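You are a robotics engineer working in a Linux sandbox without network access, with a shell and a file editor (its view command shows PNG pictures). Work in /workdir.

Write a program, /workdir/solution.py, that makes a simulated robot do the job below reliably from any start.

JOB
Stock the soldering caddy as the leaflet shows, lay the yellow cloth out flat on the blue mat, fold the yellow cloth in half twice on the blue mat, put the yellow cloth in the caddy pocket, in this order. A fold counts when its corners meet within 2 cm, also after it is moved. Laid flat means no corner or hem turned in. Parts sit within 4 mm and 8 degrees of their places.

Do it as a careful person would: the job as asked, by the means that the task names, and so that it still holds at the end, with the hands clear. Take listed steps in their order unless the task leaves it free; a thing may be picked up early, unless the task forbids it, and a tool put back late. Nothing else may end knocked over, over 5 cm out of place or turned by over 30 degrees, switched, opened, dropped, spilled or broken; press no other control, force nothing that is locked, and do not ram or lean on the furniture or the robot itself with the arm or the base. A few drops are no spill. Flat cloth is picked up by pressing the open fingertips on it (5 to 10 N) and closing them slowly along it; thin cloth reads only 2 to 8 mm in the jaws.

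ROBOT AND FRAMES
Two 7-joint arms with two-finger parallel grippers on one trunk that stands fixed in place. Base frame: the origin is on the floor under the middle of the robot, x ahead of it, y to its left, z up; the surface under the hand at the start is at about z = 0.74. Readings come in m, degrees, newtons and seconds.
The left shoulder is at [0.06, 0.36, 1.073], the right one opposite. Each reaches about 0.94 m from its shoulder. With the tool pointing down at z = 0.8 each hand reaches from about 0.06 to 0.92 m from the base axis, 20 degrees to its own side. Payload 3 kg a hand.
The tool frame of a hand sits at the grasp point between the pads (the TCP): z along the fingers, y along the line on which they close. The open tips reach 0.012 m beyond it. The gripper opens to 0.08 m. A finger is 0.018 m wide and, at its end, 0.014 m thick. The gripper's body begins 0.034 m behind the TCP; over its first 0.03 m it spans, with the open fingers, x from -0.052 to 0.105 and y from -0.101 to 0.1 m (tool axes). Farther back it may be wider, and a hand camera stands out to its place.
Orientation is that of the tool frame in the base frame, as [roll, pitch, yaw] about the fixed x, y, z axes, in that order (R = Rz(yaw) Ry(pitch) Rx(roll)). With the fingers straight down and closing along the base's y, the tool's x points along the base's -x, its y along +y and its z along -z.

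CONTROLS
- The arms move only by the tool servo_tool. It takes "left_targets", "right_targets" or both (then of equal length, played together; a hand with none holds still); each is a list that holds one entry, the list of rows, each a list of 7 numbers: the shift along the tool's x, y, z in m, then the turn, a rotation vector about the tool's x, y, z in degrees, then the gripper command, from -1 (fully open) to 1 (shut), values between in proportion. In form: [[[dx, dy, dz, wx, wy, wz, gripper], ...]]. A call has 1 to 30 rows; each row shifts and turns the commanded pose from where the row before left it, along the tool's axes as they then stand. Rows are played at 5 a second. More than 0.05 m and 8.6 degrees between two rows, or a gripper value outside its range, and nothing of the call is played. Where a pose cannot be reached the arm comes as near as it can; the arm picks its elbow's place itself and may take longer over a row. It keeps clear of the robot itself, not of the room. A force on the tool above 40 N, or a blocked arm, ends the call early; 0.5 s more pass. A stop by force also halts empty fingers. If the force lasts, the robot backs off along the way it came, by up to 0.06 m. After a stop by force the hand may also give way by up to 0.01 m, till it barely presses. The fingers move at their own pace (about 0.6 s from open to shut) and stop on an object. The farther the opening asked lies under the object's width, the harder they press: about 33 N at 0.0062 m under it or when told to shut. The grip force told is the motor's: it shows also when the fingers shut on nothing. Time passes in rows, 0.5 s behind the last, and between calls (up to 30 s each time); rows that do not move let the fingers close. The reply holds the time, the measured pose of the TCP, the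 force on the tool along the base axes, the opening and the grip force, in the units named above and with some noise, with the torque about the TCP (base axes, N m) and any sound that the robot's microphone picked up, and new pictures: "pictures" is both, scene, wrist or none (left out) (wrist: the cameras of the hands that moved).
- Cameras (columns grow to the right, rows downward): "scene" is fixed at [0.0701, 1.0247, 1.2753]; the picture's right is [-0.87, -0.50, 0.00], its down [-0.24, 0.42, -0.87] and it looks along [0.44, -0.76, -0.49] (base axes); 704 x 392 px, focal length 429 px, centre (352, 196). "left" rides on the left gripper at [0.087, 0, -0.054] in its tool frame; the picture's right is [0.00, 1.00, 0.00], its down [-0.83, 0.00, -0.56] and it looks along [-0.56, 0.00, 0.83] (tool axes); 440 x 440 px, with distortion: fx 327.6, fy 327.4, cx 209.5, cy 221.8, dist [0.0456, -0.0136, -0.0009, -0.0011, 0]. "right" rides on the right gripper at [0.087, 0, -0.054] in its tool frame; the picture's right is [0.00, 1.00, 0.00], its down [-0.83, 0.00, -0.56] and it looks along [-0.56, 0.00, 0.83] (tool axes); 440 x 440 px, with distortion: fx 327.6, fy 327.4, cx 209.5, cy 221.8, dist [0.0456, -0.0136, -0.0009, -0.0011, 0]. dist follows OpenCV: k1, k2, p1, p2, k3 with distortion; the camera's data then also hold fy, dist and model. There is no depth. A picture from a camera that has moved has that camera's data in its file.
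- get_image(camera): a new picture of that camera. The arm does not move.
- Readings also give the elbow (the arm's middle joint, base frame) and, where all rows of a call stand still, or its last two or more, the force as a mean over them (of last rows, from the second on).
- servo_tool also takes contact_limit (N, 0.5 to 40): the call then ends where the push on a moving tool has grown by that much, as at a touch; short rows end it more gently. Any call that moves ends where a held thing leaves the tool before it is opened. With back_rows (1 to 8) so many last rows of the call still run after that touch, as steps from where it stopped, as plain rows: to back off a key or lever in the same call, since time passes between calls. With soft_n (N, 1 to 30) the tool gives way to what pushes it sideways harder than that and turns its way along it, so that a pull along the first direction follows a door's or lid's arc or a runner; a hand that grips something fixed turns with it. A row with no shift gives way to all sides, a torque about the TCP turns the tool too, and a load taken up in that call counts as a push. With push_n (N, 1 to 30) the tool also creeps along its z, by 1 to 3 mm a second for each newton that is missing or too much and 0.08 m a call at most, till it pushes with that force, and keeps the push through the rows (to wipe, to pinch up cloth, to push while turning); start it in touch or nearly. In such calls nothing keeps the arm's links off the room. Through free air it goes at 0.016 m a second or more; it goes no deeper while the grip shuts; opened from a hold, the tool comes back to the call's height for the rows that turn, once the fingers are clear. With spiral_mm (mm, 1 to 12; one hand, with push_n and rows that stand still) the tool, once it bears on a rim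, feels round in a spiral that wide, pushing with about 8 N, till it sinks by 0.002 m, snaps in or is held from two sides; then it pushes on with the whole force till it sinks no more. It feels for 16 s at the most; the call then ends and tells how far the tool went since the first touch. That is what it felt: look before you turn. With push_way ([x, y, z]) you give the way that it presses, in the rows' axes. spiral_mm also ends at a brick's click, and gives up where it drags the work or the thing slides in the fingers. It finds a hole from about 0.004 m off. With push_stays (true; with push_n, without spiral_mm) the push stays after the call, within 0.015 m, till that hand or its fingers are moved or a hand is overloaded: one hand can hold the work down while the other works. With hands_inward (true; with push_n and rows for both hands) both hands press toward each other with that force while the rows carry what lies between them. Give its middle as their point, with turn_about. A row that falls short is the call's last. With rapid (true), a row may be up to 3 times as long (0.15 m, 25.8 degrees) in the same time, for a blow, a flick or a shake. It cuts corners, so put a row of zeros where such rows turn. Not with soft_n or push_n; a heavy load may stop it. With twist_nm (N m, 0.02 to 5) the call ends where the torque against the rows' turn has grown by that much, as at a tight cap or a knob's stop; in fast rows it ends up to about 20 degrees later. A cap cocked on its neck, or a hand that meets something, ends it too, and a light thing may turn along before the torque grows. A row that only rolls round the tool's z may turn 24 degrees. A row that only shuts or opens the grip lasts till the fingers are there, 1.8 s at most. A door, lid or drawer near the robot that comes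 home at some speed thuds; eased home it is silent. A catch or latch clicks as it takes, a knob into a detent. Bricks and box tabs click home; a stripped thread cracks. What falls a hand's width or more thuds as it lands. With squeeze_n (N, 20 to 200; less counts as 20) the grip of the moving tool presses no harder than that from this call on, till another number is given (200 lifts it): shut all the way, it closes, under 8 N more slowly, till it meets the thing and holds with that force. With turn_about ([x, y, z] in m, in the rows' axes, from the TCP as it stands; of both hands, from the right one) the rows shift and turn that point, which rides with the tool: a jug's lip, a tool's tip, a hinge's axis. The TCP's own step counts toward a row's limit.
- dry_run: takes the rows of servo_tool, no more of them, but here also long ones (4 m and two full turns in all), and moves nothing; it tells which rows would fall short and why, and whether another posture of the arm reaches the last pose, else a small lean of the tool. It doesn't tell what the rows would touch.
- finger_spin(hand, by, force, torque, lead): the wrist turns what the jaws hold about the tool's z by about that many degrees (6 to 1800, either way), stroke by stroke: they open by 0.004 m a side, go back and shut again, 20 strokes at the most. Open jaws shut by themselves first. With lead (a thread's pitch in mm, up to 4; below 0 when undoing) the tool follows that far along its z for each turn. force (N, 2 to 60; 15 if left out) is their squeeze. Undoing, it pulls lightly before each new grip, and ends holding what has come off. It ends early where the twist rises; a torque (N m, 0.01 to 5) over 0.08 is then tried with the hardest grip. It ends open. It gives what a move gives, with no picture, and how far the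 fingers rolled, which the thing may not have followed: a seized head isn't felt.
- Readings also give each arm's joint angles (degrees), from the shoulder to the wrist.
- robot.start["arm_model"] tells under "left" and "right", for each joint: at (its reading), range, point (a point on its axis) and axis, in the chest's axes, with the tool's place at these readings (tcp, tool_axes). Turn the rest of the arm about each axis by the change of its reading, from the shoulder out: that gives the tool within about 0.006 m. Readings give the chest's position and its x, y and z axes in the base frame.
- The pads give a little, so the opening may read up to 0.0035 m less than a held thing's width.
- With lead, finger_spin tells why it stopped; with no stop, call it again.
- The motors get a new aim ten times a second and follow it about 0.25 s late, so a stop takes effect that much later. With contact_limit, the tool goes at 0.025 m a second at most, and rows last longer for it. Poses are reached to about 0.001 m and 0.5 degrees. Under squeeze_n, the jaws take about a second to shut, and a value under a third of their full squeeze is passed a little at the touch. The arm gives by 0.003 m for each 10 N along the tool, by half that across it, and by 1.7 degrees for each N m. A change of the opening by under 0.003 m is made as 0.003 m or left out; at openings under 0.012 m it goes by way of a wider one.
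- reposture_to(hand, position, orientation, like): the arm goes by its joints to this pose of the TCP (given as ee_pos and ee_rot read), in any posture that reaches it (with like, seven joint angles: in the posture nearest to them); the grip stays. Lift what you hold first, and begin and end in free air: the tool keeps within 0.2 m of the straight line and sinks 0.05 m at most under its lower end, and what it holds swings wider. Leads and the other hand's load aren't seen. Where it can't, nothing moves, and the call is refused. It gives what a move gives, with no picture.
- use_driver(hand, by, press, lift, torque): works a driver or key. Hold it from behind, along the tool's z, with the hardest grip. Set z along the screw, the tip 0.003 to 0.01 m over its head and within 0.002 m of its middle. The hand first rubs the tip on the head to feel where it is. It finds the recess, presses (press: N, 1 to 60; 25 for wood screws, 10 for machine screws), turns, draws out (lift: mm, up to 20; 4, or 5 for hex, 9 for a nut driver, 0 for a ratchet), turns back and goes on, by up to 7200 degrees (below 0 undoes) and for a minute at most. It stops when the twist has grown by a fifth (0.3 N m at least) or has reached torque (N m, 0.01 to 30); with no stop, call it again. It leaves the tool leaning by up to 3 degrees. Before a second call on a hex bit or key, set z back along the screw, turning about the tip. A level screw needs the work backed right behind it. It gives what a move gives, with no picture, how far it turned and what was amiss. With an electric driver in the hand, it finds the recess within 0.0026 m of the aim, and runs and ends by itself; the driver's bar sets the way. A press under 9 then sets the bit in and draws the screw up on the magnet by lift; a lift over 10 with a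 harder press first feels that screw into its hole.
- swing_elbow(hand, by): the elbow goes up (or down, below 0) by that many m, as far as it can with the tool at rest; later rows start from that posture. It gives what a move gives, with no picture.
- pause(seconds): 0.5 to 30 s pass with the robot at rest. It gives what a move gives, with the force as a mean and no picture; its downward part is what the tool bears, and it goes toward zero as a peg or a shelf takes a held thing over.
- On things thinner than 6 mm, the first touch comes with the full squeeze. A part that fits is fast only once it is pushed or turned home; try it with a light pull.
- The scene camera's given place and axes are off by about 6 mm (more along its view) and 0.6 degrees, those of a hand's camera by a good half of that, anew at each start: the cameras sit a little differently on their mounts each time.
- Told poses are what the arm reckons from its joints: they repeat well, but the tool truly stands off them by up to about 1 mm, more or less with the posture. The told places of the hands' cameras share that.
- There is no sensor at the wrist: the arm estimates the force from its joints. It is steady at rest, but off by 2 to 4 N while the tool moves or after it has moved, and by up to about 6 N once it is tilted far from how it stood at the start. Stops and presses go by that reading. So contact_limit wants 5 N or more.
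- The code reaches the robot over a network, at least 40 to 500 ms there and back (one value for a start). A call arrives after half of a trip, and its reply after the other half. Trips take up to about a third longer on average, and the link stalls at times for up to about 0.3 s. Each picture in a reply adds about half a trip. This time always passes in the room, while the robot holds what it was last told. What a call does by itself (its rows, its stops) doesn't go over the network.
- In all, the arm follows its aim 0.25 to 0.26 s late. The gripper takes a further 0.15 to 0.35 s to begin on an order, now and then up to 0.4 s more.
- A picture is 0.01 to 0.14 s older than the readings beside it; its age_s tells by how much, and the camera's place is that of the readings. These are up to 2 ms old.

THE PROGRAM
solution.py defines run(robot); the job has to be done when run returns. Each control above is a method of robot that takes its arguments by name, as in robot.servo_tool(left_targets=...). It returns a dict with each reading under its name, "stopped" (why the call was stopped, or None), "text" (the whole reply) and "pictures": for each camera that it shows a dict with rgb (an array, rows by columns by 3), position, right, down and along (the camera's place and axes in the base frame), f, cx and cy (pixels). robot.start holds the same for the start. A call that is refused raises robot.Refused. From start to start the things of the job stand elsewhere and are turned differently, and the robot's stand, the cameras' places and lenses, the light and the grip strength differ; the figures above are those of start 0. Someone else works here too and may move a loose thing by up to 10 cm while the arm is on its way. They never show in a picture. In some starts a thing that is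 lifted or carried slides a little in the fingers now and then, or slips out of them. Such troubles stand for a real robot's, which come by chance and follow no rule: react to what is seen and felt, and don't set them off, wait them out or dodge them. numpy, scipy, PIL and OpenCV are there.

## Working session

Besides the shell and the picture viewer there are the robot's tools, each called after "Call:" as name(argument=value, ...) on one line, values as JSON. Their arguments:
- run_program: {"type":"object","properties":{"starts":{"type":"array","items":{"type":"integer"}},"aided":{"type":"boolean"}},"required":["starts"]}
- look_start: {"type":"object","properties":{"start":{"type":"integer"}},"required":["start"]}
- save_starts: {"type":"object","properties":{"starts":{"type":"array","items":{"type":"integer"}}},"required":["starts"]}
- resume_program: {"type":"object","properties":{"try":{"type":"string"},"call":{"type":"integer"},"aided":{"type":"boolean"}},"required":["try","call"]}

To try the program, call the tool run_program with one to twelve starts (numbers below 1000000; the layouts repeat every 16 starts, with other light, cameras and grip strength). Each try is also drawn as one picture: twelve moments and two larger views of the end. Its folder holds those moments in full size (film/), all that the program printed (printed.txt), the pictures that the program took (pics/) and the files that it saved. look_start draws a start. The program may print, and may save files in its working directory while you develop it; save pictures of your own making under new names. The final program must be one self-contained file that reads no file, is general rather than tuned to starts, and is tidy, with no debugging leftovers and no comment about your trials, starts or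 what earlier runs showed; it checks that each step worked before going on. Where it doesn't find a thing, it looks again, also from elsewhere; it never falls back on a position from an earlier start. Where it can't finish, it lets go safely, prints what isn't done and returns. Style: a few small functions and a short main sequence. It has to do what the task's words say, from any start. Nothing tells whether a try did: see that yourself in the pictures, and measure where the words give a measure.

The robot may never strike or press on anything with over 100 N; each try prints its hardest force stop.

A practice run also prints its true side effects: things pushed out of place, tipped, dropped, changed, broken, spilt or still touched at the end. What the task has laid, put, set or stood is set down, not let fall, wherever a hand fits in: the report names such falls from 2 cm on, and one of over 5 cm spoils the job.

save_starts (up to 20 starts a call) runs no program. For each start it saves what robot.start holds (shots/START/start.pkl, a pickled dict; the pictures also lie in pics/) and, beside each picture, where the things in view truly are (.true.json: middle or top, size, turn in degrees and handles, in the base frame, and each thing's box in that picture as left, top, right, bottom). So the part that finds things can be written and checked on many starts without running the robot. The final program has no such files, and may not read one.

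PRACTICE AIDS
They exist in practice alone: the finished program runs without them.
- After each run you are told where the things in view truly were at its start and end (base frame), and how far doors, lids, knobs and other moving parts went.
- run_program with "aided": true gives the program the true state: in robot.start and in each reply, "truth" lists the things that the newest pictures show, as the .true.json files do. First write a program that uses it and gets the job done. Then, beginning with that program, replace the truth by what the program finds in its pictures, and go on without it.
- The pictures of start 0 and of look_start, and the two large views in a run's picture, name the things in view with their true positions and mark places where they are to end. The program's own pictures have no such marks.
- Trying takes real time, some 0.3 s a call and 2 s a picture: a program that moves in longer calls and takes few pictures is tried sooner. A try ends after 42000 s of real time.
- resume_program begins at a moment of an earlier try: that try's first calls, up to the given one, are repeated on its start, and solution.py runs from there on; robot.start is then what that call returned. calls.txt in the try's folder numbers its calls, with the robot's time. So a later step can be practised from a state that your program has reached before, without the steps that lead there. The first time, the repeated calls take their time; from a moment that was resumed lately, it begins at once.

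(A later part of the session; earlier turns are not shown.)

```bash
cd /workdir; ls; wc -l src/*.py
```

```text
__pycache__
b.sh
build.sh
ds.pkl
ed.py
exp
fake.py
flat.pkl
keep001.pkl
keep002.pkl
keep003.pkl
keep004.pkl
keep005.pkl
keep006.pkl
keep007.pkl
keep008.pkl
keep009.pkl
keep010.pkl
keep011.pkl
keep012.pkl
keep013.pkl
keep014.pkl
keep015.pkl
keep016.pkl
keep017.pkl
keep018.pkl
keep019.pkl
keep020.pkl
keep021.pkl
keep022.pkl
keep023.pkl
keep024.pkl
keep025.pkl
keep026.pkl
keep027.pkl
keep028.pkl
keep029.pkl
keep030.pkl
keep031.pkl
keep032.pkl
keep033.pkl
keep034.pkl
keep035.pkl
keep036.pkl
lc.sh
ld.py
lg.sh
log.txt
lr.sh
m.py
mp.py
off.py
pics
pk.py
runs
seq.py
shots
solution.py
src
start0
t_at.py
t_box.py
t_caddy0.py
t_cal.py
t_cl.py
t_cls.py
t_cnt.py
t_col.py
t_conv.py
t_corner.py
t_dbg.py
t_dry.py
t_dry2.py
t_ds.py
t_dsf.py
t_dsv.py
t_ear.py
t_far.py
t_find.py
t_flat.py
t_flat2.py
t_flat3.py
t_flaw.py
t_fold.py
t_force.py
t_gap.py
t_gate.py
t_gt.py
t_hem.py
t_hov.py
t_hs.py
t_hs2.py
t_lip.py
t_loop.py
t_low.py
t_once.py
t_once2.py
t_ops.py
t_pairs.py
t_peek.py
t_pic.py
t_pin.py
t_place.py
t_plan.py
t_plan2.py
t_plan3.py
t_pocket.py
t_pocket2.py
t_prof.py
t_rel.py
t_res.py
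t_res2.py
t_seq.py
t_shear.py
t_shear2.py
t_side.py
t_smoke.py
t_smoke2.py
t_smoke3.py
t_ter.py
t_top.py
t_track.py
t_track2.py
t_trail.py
t_train.py
t_train2.py
t_unc.py
t_why.py
t_wipe.py
t_x.py
t_zoom.py
top.py
tp.py
v
   309 src/a_core.py
   309 src/a_core_048.py
   116 src/b_view.py
    52 src/b_view_old.py
    31 src/c_bench.py
    31 src/c_bench_old.py
   100 src/c_parts.py
    96 src/core0.py
    94 src/d_bench.py
   148 src/d_find.py
   148 src/d_find_047.py
   378 src/d_stock.py
   358 src/d_stock_047.py
   365 src/d_stock_048.py
   285 src/e_cloth.py
   152 src/e_shape.py
    77 src/e_shape_028.py
    93 src/e_shape_033.py
   120 src/e_shape_038.py
   127 src/e_shape_047.py
   661 src/f_cloth.py
   256 src/f_cloth_021.py
   317 src/f_cloth_024.py
   356 src/f_cloth_028.py
   368 src/f_cloth_033.py
   474 src/f_cloth_038.py
   528 src/f_cloth_039.py
   560 src/f_cloth_040.py
   592 src/f_cloth_043.py
   571 src/f_cloth_044.py
   588 src/f_cloth_047.py
   629 src/f_cloth_048.py
    21 src/g_main.py
    34 src/view0.py
  9344 total
```

```bash
cd /workdir; cat src/f_cloth.py
```

```text
# ---------------------------------------------------------------- the cloth: taking it and laying it

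BITE, GAP, INSET = 0.045, 0.008, 0.009
THICK, RIDGE = 0.002, 0.044
LIP, ONCE_OFF, TWICE_OFF, STOWED_OFF = 0.008, 0.007, 0.009, 0.018
EMPTY, TWOFOLD, FOURFOLD = 0.0009, 0.0018, 0.0029


class Pinch:
    """A grip on the cloth's edge: one finger on the mat outside it, the other on the cloth."""

    def __init__(self, hand, point, normal, to_partner, layers=1, lean=None, bite=BITE):
        self.hand, self.point, self.normal, self.layers = hand, point, normal, layers
        self.wide, self.floor, self.clear = bite + GAP, 0.0, 0.004
        self.calm, self.least = -0.2, EMPTY
        self.inward = across(normal) * np.sign(across(normal) @ to_partner)
        self.yaw = heading(self.inward)
        if lean is None:
            lean = np.interp(norm(to_partner), [0.13, 0.22], [14 if hand == "left" else 22, 0])
        self.upright = leaned(tool(self.yaw), self.inward, lean)
        self.R = leaned(self.upright, -normal, 0.4 + 1.6 * layers)
        self.start, self.end = point - normal * (bite - GAP) / 2, point - normal * (bite - 0.006)

    def pose(self, xy, height, turned=0.0, trail=0.0):
        """The pose that has the shut fingertips at a height over the mat; trail swings them to the far side."""
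        R = turn(UP, turned) @ turn(np.r_[self.inward * (1 if self.hand == "left" else -1), 0], trail) @ self.upright
        R = in_reach(self.hand, above(xy, height + 0.012), R)[1]
        return above(xy, height + tip_depth(R, 0.002)), R

    def pressing(self, height, shut=0.0):
        """The pose that has the fingertips at a height over the cloth, open or shut by a share."""
        xy = self.start + (self.end - self.start) * shut
        R = in_reach(self.hand, above(xy, self.floor + height + 0.016), self.R)[1]
        return above(xy, self.floor + THICK * self.layers + height + tip_depth(R, self.wide * (1 - shut))), R

    def margin(self, terrain):
        """The least room that the reach, the mat's edge and the things on the bench leave to this grip."""
        p = above(self.start, self.floor + 0.004 + tip_depth(self.R, self.wide))
        wrist = abs(nearest(self.yaw - easy_yaw(self.hand, p), 0))
        reach = min(reach_left(self.hand, above(xy, 0.014), self.R) for xy in (self.start, self.end))
        on_mat = (self.point + self.normal * (GAP + 0.014) - terrain.bench.corner)[0] + 0.008
        return min(reach + 0.01, on_mat, (150 - wrist) / 1000, self.stretch() - self.calm, terrain.room_for_hand((p, self.R), self.wide))

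    def stretch(self):
        """How far the arm is out beyond the folded postures in which a pressing hand chatters."""
        return norm(self.end - 0.21 * self.R[:2, 2] - SHOULDER[self.hand][:2]) - 0.47


class Ridge(Pinch):
    """A grip with both fingers on the cloth, which rises between them along the line to the other hand."""

    def __init__(self, hand, point, to_partner, layers, leans):
        super().__init__(hand, point, across(unit(to_partner)), to_partner, layers)
        self.start = self.end = point
        self.wide, self.calm, self.least = RIDGE, 0.02, TWOFOLD
        for lean in leans:
            self.R = self.upright = leaned(tool(self.yaw), to_partner, lean)
            if self.stretch() > 0.06:
                break


class HemRidge(Ridge):
    """The left hand's ridge at the hems of two layers: it lands flat on the upper one, and then tips onto the lower one."""

    def __init__(self, hem, to_partner):
        super().__init__("left", hem - to_partner * 0.001, to_partner, 2, [-1])
        self.upright, self.least = leaned(self.R, to_partner, 23), FOURFOLD


class Lip(Pinch):
    """A grip on both faces of a hem that stands up; the fingers pass over one that lies flat."""

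    def __init__(self, hand, corner, normal, inward):
        super().__init__(hand, corner + inward * 0.013, normal, inward)
        self.start = self.end = self.point - self.normal * 0.014
        self.wide, self.R = 0.04, self.upright


class Spine(Pinch):
    """A grip on both faces of the folded cloth's spine, which stands up: the inner finger just over the cloth, the outer one lower."""

    def __init__(self, hand, point, normal, to_partner, lean, bite=0.027, clear=0.0015):
        super().__init__(hand, point, normal, to_partner, 4, lean, bite)
        self.clear = clear
        self.R = leaned(self.upright, -normal, np.degrees((0.0065 + clear) / (self.wide + 0.014)))

    def pressing(self, height, shut=0.0):
        return super().pressing(height - (self.wide * (1 - shut) + 0.014) * abs(self.R[2, 1]), shut)


def edge_grips(left, right, outward, kind=Pinch, leans=(None, None), **options):
    """Both hands' grips on the edge between two corners."""
    along = unit(left - right)
    left, right = left - along * INSET, right + along * INSET
    return [kind("left", left, outward, right - left, lean=leans[0], **options),
            kind("right", right, outward, left - right, lean=leans[1], **options)]


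def sheet_grips(corners):
    """Both ends of the open cloth's middle line."""
    left, right = corners[:2].mean(0), corners[2:].mean(0)
    way = unit(right - left)
    return [Ridge("left", left + way * 0.018, way, 1, [0]), Ridge("right", right - way * 0.018, -way, 1, [0, 8, 15, 22])]


def strip_grips(hem, spine):
    """Both ends of the strip's middle line."""
    way = unit(spine - hem)
    return [HemRidge(hem, way), Ridge("right", spine - way * 0.012, -way, 2, [24])]


def stack_grips(corners, **options):
    """Both ends of the folded cloth's near edge."""
    return edge_grips(corners[0], corners[3], across(unit(corners[0] - corners[3])), Spine, (5, 24), **options)


def elbow_room(grips):
    return min(arms_apart(*((above(xy, 0.014), g.upright) for g, xy in zip(grips, places)))
               for places in ([g.start for g in grips], [g.end for g in grips]))


def come_over(rig, grips):
    """Brings the open hands just over their grips, the left one from its own side."""
    if all(g.hand == "left" for g in grips):
        rig.travel("right", *RIGHT_REST)
    for g in grips[::-1]:
        p, R = g.pressing(0.12)
        aside = [0, 0.12, 0.03] if g.hand == "left" and len(grips) > 1 else 0
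        if not rig.go({g.hand: [in_reach(g.hand, p + aside, g.R) + (g.wide,)]}):
            return False
    return rig.go({g.hand: [g.pressing(height) for height in (0.08, 0.035, 0.02, 0.012, 0.008)] for g in grips})


def stroke(rig, grip, shift, tip):
    """Presses the left hand down, while it slides inward or tips about its fingertips."""
    (p, R), steps = rig.pose("left"), np.clip(np.arange(8) / 5, 0, 1)
    axes = [leaned(R, grip.inward, tip * s) for s in steps]
    track = [(p + (R - S)[:, 2] * 0.012 + np.r_[grip.inward * shift * s, 0], S, grip.wide) for s, S in zip(steps, axes)]
    rig.play({"left": track}, push_n=7, squeeze_n=200)


def hem_shown(rig, grip):
    """How far the cloth reaches out behind the middles of the left fingertips, beside each of them."""
    view, (p, R), behind = rig.view("left"), rig.pose("left"), np.arange(0.04, -0.02, -0.0005)
    tips = [above(p + R @ [0, side * 0.016, 0.012], 0) for side in (1, -1)]
    on_cloth = [sample(yellow(view), view.pixels(tip - np.outer(behind, np.r_[grip.inward, 0]))) > 0.5 for tip in tips]
    log("  hem shown", np.array([max(behind[seen], default=-0.02) for seen in on_cloth]) * 1000, rig.now["t"])  #DEV
    return np.array([max(behind[seen], default=-0.02) for seen in on_cloth])


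def land_on_hem(rig, grip):
    """Sets the left fingertips down with their middles on the hem."""
    for attempt in range(3):
        stroke(rig, grip, 0, 0)
        off = hem_shown(rig, grip).mean() + 0.0005
        if abs(off) < 0.0025 or attempt == 2:
            return
        grip.start = grip.end = grip.start - grip.inward * off
        rig.go({"left": [raised(rig.pose("left"), 0.015), grip.pressing(0.015), grip.pressing(0.008)]})


def bare_lower_hem(rig, grip):
    """Slides the top layer back till enough of the hem below it shows, and tips the fingers onto that; tells whether it showed."""
    slid, more = 0.0, 0.011
    land_on_hem(rig, grip)
    while more > 0.002 and slid < 0.021:
        stroke(rig, grip, more, 0)
        slid, more = slid + more, min(0.0125 - hem_shown(rig, grip).min(), 0.007)
    stroke(rig, grip, *((-slid, 0) if more > 0.003 else (0, 23)))
    return more <= 0.003


def slide_back(rig, grip):
    """Holds the ridge lightly, and draws its outer layer back out to the hem of the inner one."""
    (p, R), out = raised(rig.pose("left"), 0.003), -np.r_[grip.inward, 0]
    rig.play({"left": [(p + out * s, R, 0.006) for s in np.r_[[0] * 4, np.linspace(0, 0.008, 5), 0.008]]})
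    say(rig, "slid back")  #DEV


def gather(rig, grips):
    """Presses the open fingers on the cloth and shuts them slowly."""
    hands, least = [g.hand for g in grips], 0.01 + THICK * grips[-1].layers
    for attempt in range(3):
        wide = min(grips[0].wide, max(rig.width(hand) for hand in hands))
        openings = np.r_[[wide] * 6, np.arange(wide - 0.0045, least + 0.001, -0.0045), [least] * 2]
        shifts = (wide - np.r_[wide, wide, openings[:-2]]) / 2
        stop = rig.play({g.hand: [(rig.pose(g.hand)[0] + np.r_[unit(g.end - g.start), 0] * s, rig.pose(g.hand)[1], opening)
                                  for s, opening in zip(shifts, openings)] for g in grips}, push_n=7, squeeze_n=200)
        if not stop or max(rig.width(hand) for hand in hands) < 0.02:
            break
    if isinstance(grips[0], HemRidge):
        slide_back(rig, grips[0])
    rig.play({hand: [(*raised(rig.pose(hand), 0.001), 0)] * 4 for hand in hands})


def set_on(rig, grips):
    """Brings the hands to their grips; at a double hem the left one goes first, and bares the lower layer."""
    if isinstance(grips[0], HemRidge):
        return come_over(rig, grips[:1]) and bare_lower_hem(rig, grips[0]) and come_over(rig, grips[1:])
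    return come_over(rig, grips)


def pinch_up(rig, grips):
    """Takes the cloth by these grips; lets go again unless all hands hold all its layers."""
    hands = [g.hand for g in grips]
    if set_on(rig, grips):
        gather(rig, grips)
        for g in grips:
            if rig.width(g.hand) < min(g.least, TWOFOLD) and rig.go({g.hand: [g.pressing(up) + (g.wide,) for up in (0.012, 0.02, 0.02, 0.012, 0.008)]}):
                log("  REGRIP", g.hand)  #DEV
                gather(rig, [g])
        say(rig, "pinched %s %d stretch %s" % (type(grips[0]).__name__, grips[-1].layers, np.round([g.stretch() for g in grips], 2)), hands)  #DEV
        if all(rig.width(g.hand) > g.least for g in grips):
            return True
    log("  PINCH FAILED")  #DEV
    back_off(rig, hands)
    return False


def take_by_faces(rig, grips):
    """Shuts the fingers just over the cloth, on an edge that stands up; gives the grips that hold it."""
    if not come_over(rig, grips):
        return []
    shares = np.r_[0, np.linspace(0, 1, 8), 1, 1, 1]
    rig.play({g.hand: [g.pressing(g.clear, late) + (g.wide * (1 - s),) for s, late in zip(shares, np.r_[0, shares])] for g in grips})
    say(rig, "lip grip %d" % grips[0].layers, [g.hand for g in grips])  #DEV
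    return [g for g in grips if rig.width(g.hand) > g.least]


def back_off(rig, hands):
    rig.play({hand: [(*raised(rig.pose(hand), up), 0.04) for up in (0.003, 0.004, 0.005, 0.02, 0.05, 0.09)] for hand in hands})


class Carry:
    """The hands that hold the cloth; they move as one, given by their middle and the heading along the held edge."""

    def __init__(self, rig, grips):
        self.rig, self.grips, self.hands = rig, grips, [g.hand for g in grips]
        places = [rig.pose(g.hand)[0][:2] if rig else g.end for g in grips]
        self.start, self.half = np.mean(places, 0), norm(places[0] - places[-1]) / 2
        self.line = nearest(heading(places[0] - places[-1] if self.half else across(grips[0].normal)), 80)

    def poses(self, middle, height, line, trail=0):
        return [g.pose(middle + toward(line) * self.half * side, height, line - self.line, trail) for g, side in zip(self.grips, (1, -1))]

    def move(self, stages, speed, **options):
        stop = self.rig.move(dict(zip(self.hands, zip(*(self.poses(*stage) for stage in stages)))), speed, **options)
        if stop and "left the tool" not in stop:
            raise Snagged

    def lift(self, over, to, height, line):
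        """Peels the cloth off the mat and takes it, hanging, to a place."""
        over = (self.start + over) / 2
        stages = [(self.start, 0.04, self.line), (over, height * 0.7, self.line)]
        stages += [(over + (to - over) * s, height + 0.02, self.line + (line - self.line) * s) for s in (0.2, 0.4, 0.6, 0.8, 1)]
        self.move(stages + [(to, height, line)] * 3, 0.18, pictures=PICS)

    def tighten(self, middle, height, line, most):
        """Parts the hands, each by so much at the most, till the cloth between them is taut."""
        track, before = [], self.half
        for self.half in np.arange(before, np.clip(0.139, before, before + most) + 0.003, 0.0025):
            track.append([pose + (self.rig.opening[hand],) for hand, pose in zip(HANDS, self.poses(middle, height, line))])
        stop = self.rig.play(dict(zip(HANDS, zip(*track))), contact_limit=6)
        self.half = norm(self.rig.pose("left")[0] - self.rig.pose("right")[0]) / 2 - 0.003 * bool(stop)
        say(self.rig, "tightened %.3f to %.3f" % (2 * before, 2 * self.half))  #DEV

    def lay(self, hem, way, length, line):
        """Lays most of the hanging length along a way, the trailing hem ending at a place."""
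        stages = (-0.05, length + 0.012), (-0.01, length - 0.008), (length - 0.02, 0.035)
        self.move([(hem + way * ahead, height, line) for ahead, height in stages], 0.12)

    def is_flipped(self, way, line):
        """Whether cloth that is laid along a way comes to lie the other side up."""
        return toward(heading(self.grips[0].normal) + line - self.line) @ way < 0

    def let_go(self, way, flipped, wide=BITE + GAP):
        """Opens the fingers so that the cloth between them unrolls along the way; a hem that is turned over is wiped open."""
        if flipped:
            steps = [(0, 0, 0.03), (0, 0, 0.03)] + [(s, 0, 0.03) for s in np.arange(0.014, wide + 0.022, 0.012)]
        else:
            opening = np.linspace(0.02, wide, 5)
            steps = [(s / 2, 0, w) for s, w in zip(np.r_[0, 0, opening], np.r_[opening, wide, wide])]
        steps += [(steps[-1][0], up, steps[-1][2]) for up in (0.02, 0.05)]
        tracks = {hand: [] for hand in self.hands}
        for hand, (s, up, opening) in itertools.product(self.hands, steps):
            p, R = self.rig.pose(hand)
            q, S = in_reach(hand, p + np.r_[way * s, up], R)
            tracks[hand].append((q + UP * (tip_depth(S, opening) - tip_depth(R, 0.002)), S, opening))
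        self.rig.play(tracks, pictures=PICS)


# ---------------------------------------------------------------- the cloth: where to lay it
< truncated lines 293-385 >
...nd, above(end - way * back * s, z), R) for s, z in ((0.85, 0.31), (0.55, 0.19), (0.1, 0.045), (0, 0.03))]})
    Carry(rig, [grip]).let_go(way, R[:2, 1] @ way * (grip.upright[:2, 1] @ grip.normal) < 0, 0.03)
    return end + way * BITE / 2


def sweep(rig, terrain, shape, tried):
    """Draws the cloth out by its best tip."""
    grips = []
    for i, grip in tip_grips(shape, shape.is_folded()):
        worth = shape.corner(i)[1] + 8 * norm(shape[i] - shape.middle) - sum(norm(shape[i] - p) < 0.06 for p in tried)
        worth += 0.2 * (grip.hand == "right") - abs(nearest(grip.yaw - easy_yaw(grip.hand, above(shape[i], 0)), 0)) / 1000
        grips.append((worth + 30 * min(grip.margin(terrain), 0) - 2 * (grip.margin(terrain) < 0) + 6 * min(grip.stretch(), 0), grip))
    grip = max(grips, key=lambda pair: pair[0])[1]
    log("  sweep", grip.hand, grip.point, shape.is_folded())  #DEV
    return tried[-2:] + [draw_out(rig, terrain.bench, shape, grip)]


def fetch_back(rig, terrain, shape):
    """Draws cloth that lies on the caddy or its board back onto the mat."""
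    spots = [shape.middle + (point - shape.middle) * s for point in shape.ring[::20] for s in (0.2, 0.5, 0.7)]
    grips = [Ridge("right", spot, toward(yaw), 4, [0]) for spot in spots for yaw in (0, 45, 90)]
    for grip in grips:
        grip.floor = terrain.heights[terrain.cell(grip.point)] - MAT
    log("  fetch back")  #DEV
    return [draw_out(rig, terrain.bench, shape, max(grips, key=lambda grip: grip.margin(terrain)))]


def beside(shape, tip, side):
    """The place on the outline next to a tip at which to grip it, and the outward normal there."""
    point, normal = shape.line(tip + 2 * side, tip + 14 * side)
    return point + across(normal) * side * (INSET - 0.016), normal


def spread_choices(shape):
    """Pairs of places on the outline to lift the cloth by, each with its worth; the first is at a corner."""
    looks = {i: shape.corner(i)[1] for i in shape.tips}
    for i, s, k in itertools.product(shape.tips, (-1, 1), range(60, 200)):
        j = i + k * s
        length, other = norm(shape[j] - shape[i]), looks.get(j % len(shape.ring))
        if other is not None and -0.06 < length - SIDE < 0.02:
            worth = looks[i] + other + (0.2 + looks[i] * other) * np.exp(-((length - SIDE + 0.005) / 0.02) ** 2)
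            yield worth - 8 * shape.waviness(i, j), beside(shape, i, s), beside(shape, j, -s)
        elif k % 4 == 0 and 0.14 < length < 0.28 and shape.waviness(j - 14, j + 14) < 0.008:
            worth = 1.5 * looks[i] - 2 * abs(length - 0.22) - 10 * shape.waviness(j - 14, j + 14)
            yield worth - 5 * shape.waviness(i, j), beside(shape, i, s), shape.line(j - 9, j + 9)


def plan_spread(terrain, shape, tried):
    """The best two grips that the hands can take, and the hand that has the corner; far edges come to lie flatter."""
    plans = []
    for (worth, *places), hands in itertools.product(spread_choices(shape), (HANDS, HANDS[::-1])):
        apart = places[0][0] - places[1][0]
        grips = sorted((Pinch(h, *place, apart * s) for h, place, s in zip(hands, places, (-1, 1))), key=lambda g: g.hand)
        line = nearest(heading(grips[0].end - grips[1].end), 80)
        if -5 < line < 182:
            worth -= abs(line - 90) / 400 + sum(0.25 * (norm(g.point - p) < 0.05) for g in grips for p in tried)
            worth += 0.15 * (hands[0] == "left") + 2 * shape.area / SIDE ** 2 * all(g.normal @ toward(line - 90) > 0 for g in grips)
            plans.append((worth + 4 * sum(min(g.stretch(), 0) for g in grips), grips, hands[0]))
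    for worth, grips, lead in sorted(plans, key=lambda plan: -plan[0]):
        if worth > -0.3 and min(g.margin(terrain) for g in grips) > 0 and elbow_room(grips) > 0.075:
            log("  plan", worth, lead, np.array([g.point for g in grips]), elbow_room(grips))  #DEV
            return grips, lead


def spread(rig, shape, place, tried, grips, lead):
    """Lifts the cloth with both hands till it hangs free, and lays it down from far to near."""
    if not pinch_up(rig, grips):
        return tried + [g.point for g in grips] * 2
    carry, (middle, u) = Carry(rig, grips), place
    line, length = heading(u) + 90, SIDE - BITE
    carry.lift(shape.middle, middle + u * 0.1, length + 0.04, line)
    carry.tighten(middle + u * 0.1, length + 0.04, line, 0.07)
    rest = max(SIDE / 2 - INSET - carry.half - 0.015, 0)
    end = middle - u * (length - SIDE / 2) + toward(line) * (rest if lead == "left" else -rest)
    length += min(rest, 0.025)
    carry.move([(end + u * (length - 0.03), length + 0.035, line)] * 3, 0.18)
    carry.lay(end + u * length, -u, length, line)
    carry.move([(end, 0.005, line)], 0.1)
    log("  laid flipped", carry.is_flipped(-u, line))  #DEV
    carry.let_go(-u, carry.is_flipped(-u, line))
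    return [rig.pose(hand)[0][:2] for hand in HANDS]


def wipe(rig, terrain, hand, corner, out, length):
    """Strokes a corner outward with shut fingertips, just clear of the mat."""
    stages = [(length, 0.13), (length, 0.03), (length, 0.012), (length, 0.0035), (0.012, 0.0035), (0.007, 0.0035), (0.007, 0.012)]
    strokes = []
    for yaw in heading(out) + np.arange(0, 360, 45):
        axes = [in_reach(hand, above(corner - out * back, 0.014), tool(yaw))[1] for back, _ in stages]
        poses = [(above(corner - out * back, height + tip_depth(R, 0)), R, 0) for (back, height), R in zip(stages, axes)]
        room = min(min(terrain.room_for_hand(pose[:2], 0), reach_left(hand, *pose[:2]) + 0.01, 0.015) for pose in poses[3:6])
        strokes.append((room - abs(nearest(yaw - easy_yaw(hand, poses[0][0]), 0)) / 20000, poses))
    room, poses = max(strokes, key=lambda stroke: stroke[0])
    log("  wipe", hand, corner, length, room)  #DEV
    if room > 0 and rig.go({hand: poses[:2]}):
        rig.move({hand: poses[2:]}, 0.06)
    rig.lift([hand], 0.14)


def smooth(rig, terrain, shape, u):
    """Wipes out the corners that are turned in; gives the shape as seen from right above it then."""
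    for look in range(3):
        shape = look_at_cloth(rig, terrain.bench, shape.middle)
        corners = shape.corners(u)
        missing = shape.missing(corners)
        shape.flaw()  #DEV
        if look == 2 or not 0.008 + 0.002 * look < missing.max() < 0.04:
            return shape
        for i in (i for i in (2, 3, 0, 1) if missing[i] > 0.008):
            park(rig, terrain.bench, HANDS[i < 2])
            wipe(rig, terrain, HANDS[i >= 2], corners[i], unit(corners[i] - shape.middle), 2 * missing[i] + 0.04)


def uncurl(rig, terrain, left, right, u, lipped):
    """Takes the hem between two corners by its faces where it stands up; bends it over along u and lays it back."""
    along = unit(left - right)
    grips = itertools.compress([Lip("left", left, -u, -along), Lip("right", right, -u, along)], lipped)
    grips = [g for g in grips if terrain.room_for_hand(g.pressing(g.clear), g.wide) > -0.003]
    if all(g.hand == "right" for g in grips):
        park(rig, terrain.bench, "left")
    held = take_by_faces(rig, grips) if grips else []
    for g in set(grips) - set(held):
        back_off(rig, [g.hand])
        park(rig, terrain.bench, g.hand)
    if held:
        carry, way = Carry(rig, held), u if len(held) > 1 else 0.7 * u + 0.4 * held[0].inward
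        arc = [(carry.start + way * s, height, carry.line) for s, height in ((0.005, 0.025), (0.05, 0.055), (0.11, 0.06), (0.17, 0.022))]
        carry.move(arc + [(carry.start + way * 0.18, 0.01, carry.line)] * 3 + arc[::-1] + [(carry.start - u * 0.004, 0.017, carry.line)], 0.12)
        carry.let_go(np.zeros(2), False, 0.04)


def flatten_corners(rig, terrain, shape, u):
    """Uncurls the corners that stand up; gives the shape then, and how high the highest corner still stands."""
    for look in range(3):
        corners = shape.corners(u)
        heights = corner_heights(rig, terrain.bench, shape, corners)
        if look == 2 or heights.max() < LIP + 0.001 * look:
            return shape, heights.max()
        for left, right, side in ((1, 2, -1), (0, 3, 1)):
            lipped = heights[[left, right]] > LIP
            if lipped.any():
                uncurl(rig, terrain, corners[left], corners[right], -across(unit(corners[left] - corners[right])) * side, lipped)
        shape = look_at_cloth(rig, terrain.bench, shape.middle)


def lay_flat(rig, terrain, place):
    """Works the cloth open step by step; gives its corners once it lies flat where it can be folded."""
    tried, areas, allowed = [], [], 0.0105
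    for attempt in range(30):
        shape = look_at_cloth(rig, terrain.bench)
        if shape.flaw() < 0.032:
            shape = smooth(rig, terrain, shape, place[1])
        if shape.flaw() < 0.022:
            shape, lip = flatten_corners(rig, terrain, shape, place[1])
            corners = shape.corners(place[1])
            log("  gate", shape.flaw(), shape.shortfall(corners), lip, allowed)  #DEV
            log("  ridge margins", np.round(list(grip_margins(terrain, sheet_grips(corners))), 3))  #DEV
            if max(shape.flaw(), shape.shortfall(corners), 0.9 * lip) < allowed and min(grip_margins(terrain, sheet_grips(corners))) > -0.005:
                return corners
            allowed = min(allowed + 0.001, 0.016)
        areas.append(shape.area / SIDE ** 2)
        stuck = len(areas) > 9 or len(areas) > 2 and max(areas[-2:]) < min(areas[-3] + 0.03, 0.8)
        plan = areas[-1] > 0.3 and not stuck and not shape.is_folded() and plan_spread(terrain, shape, tried)
        if plan:
            tried = spread(rig, shape, place, tried, *plan)
        elif shape.middle[1] > terrain.bench.corner[1] + 0.02:
            tried, areas = fetch_back(rig, terrain, look_at_cloth(rig, terrain.bench, terrain.bench.pocket, 0.02)), []
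        else:
            tried, areas = sweep(rig, terrain, shape, tried), []
    raise Unfinished("the cloth could not be laid flat")


# ---------------------------------------------------------------- the cloth: folding it

# Stages of laying the cloth down: how far the hands are ahead of the hems' place, how high, and how far their tips trail.
FIRST_FOLD = (-0.053, 0.1375, 0), (-0.01, 0.1175, 0), (0.1005, 0.03, 0), (0.1275, 0.008, 0)
SECOND_FOLD = (-0.075, 0.1375, 0), (-0.035, 0.1175, 10), (0.07, 0.055, 26), (0.126, 0.036, 28), (0.124, 0.022, 15), (0.12, 0.012, 0)
STOWING = (-0.068, 0.157, 0), (-0.02, 0.145, 10), (0.04, 0.1, 24), (0.09, 0.07, 28), (0.128, 0.052, 28), (0.126, 0.038, 15), (0.123, 0.026, 0)


def drape(rig, grips, hem, way, stages):
    """Lifts the cloth by a ridge till its halves hang together, and drags them along a way as it lays them down."""
    carry, line = Carry(rig, grips), nearest(heading(way) + 90, 80, 180)
    start, height = hem + way * (stages[0][0] - 0.003), stages[0][1] + 0.008
    carry.lift(carry.start, start, height, line)
    carry.tighten(start, height, line, 0.06 * carry.half)
    gaps("hanging")  #DEV
    stages = [(hem + way * ahead, height, line, trail) for ahead, height, trail in stages]
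    carry.move(stages[:3], 0.12)
    gaps("comb")  #DEV
    carry.move(stages[3:], 0.08, pictures=PICS)
    gaps("draped")  #DEV
    carry.let_go(way, False, 0.045)


def fold_once(rig, corners, place):
    """Folds the flat cloth into a strip; tells whether the hands got hold of it."""
    grips, (middle, u) = sheet_grips(corners), place
    aimed(grips)  #DEV
    if not pinch_up(rig, grips):
        return False
    drape(rig, grips, middle + across(u) * SIDE / 4, -across(u), FIRST_FOLD)
    return True


def fold_again(rig, bench, strip, place):
    """Folds the strip into a square if its layers match; tells whether the hands got hold of both."""
    for attempt in range(2):
        shape = look_at_cloth(rig, bench, strip[0], 0.003)
        gaps("ONCE")  #DEV
        if shape.mismatch(strip[1], SIDE, SIDE / 2) > ONCE_OFF:
            return False
        corners, (middle, u) = shape.corners(strip[1]), place
        way = -across(unit(corners[1] - corners[0]))
        inside = corners[:2].mean(0) + way * SIDE / 4
        grips = strip_grips(shape.edge(inside, -way), shape.edge(inside, way))
        if pinch_up(rig, grips):
            drape(rig, grips, middle + u * SIDE / 4, -u, SECOND_FOLD)
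            return True
    return False


def take_stack(rig, corners, **options):
    """Takes the folded cloth by the faces of its spine; gives the grips if both hands hold it."""
    grips = stack_grips(corners, **options)
    if len(take_by_faces(rig, grips)) == 2:
        return grips
    back_off(rig, HANDS)


def lay_in_pocket(rig, bench, grips, middle):
    """Lifts the folded cloth and draws it into the pocket over the far rim, which combs its layers back."""
    carry, hem = Carry(rig, grips), bench.pocket + [0.07, -0.004]
    carry.lift(middle, hem - [STOWING[0][0], 0], 0.19, 90)
    gaps("carried")  #DEV
    carry.move([(hem - [ahead, 0], height, 90, trail) for ahead, height, trail in STOWING], 0.1, pictures=PICS)
    gaps("down")  #DEV
    carry.let_go(toward(180), False, 0.028)


def into_pocket(rig, bench, place):
    """Puts the cloth into the pocket if it is folded neatly; tells whether it lies there as neatly."""
    for attempt in range(3):
        shape = look_at_cloth(rig, bench, place[0], 0.005)
        gaps("TWICE")  #DEV
        if shape.mismatch(place[1], SIDE / 2, SIDE / 2) > TWICE_OFF:
            return False
        peek(rig, bench, shape, place[1])  #DEV
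        grips = take_stack(rig, shape.corners(place[1]), clear=0.0015 - 0.002 * attempt)
        if grips:
            gaps("stack")  #DEV
            lay_in_pocket(rig, bench, grips, shape.middle)
            shape = look_at_cloth(rig, bench, bench.pocket, HOLE_FLOOR - MAT + 0.005)
            gaps("POCKET")  #DEV
            log("  inside", abs(shape.ring - bench.pocket).max())  #DEV
            peek(rig, bench, shape, toward(0))  #DEV
            return shape.mismatch(toward(0), SIDE / 2, SIDE / 2) < STOWED_OFF and abs(shape.ring - bench.pocket).max() < 0.108
    return False


def stow_cloth(rig, bench):
    """Lays the cloth flat, folds it twice and puts it into the pocket; begins anew where the layers don't match."""
    look_at_cloth(rig, bench)
    terrain = Terrain(bench, bench.solids(), 10)
    rig.keep_off = terrain.keep_off
    flat = best_place(terrain, range(0, 31, 5), flat_margins)
    strip = best_place(terrain, range(35, 66, 5), functools.partial(strip_margins, flat=flat))
    stack = best_place(terrain, range(0, 41, 10), stack_margins, 0.27)
    for attempt in range(8):
        try:
            corners = lay_flat(rig, terrain, flat)
            if fold_once(rig, corners, strip) and fold_again(rig, bench, strip, stack) and into_pocket(rig, bench, stack):
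                return
        except Snagged:
            log("  SNAGGED", rig.now["t"])  #DEV
            clear_hands(rig)
    raise Unfinished("the cloth could not be folded neatly")
```

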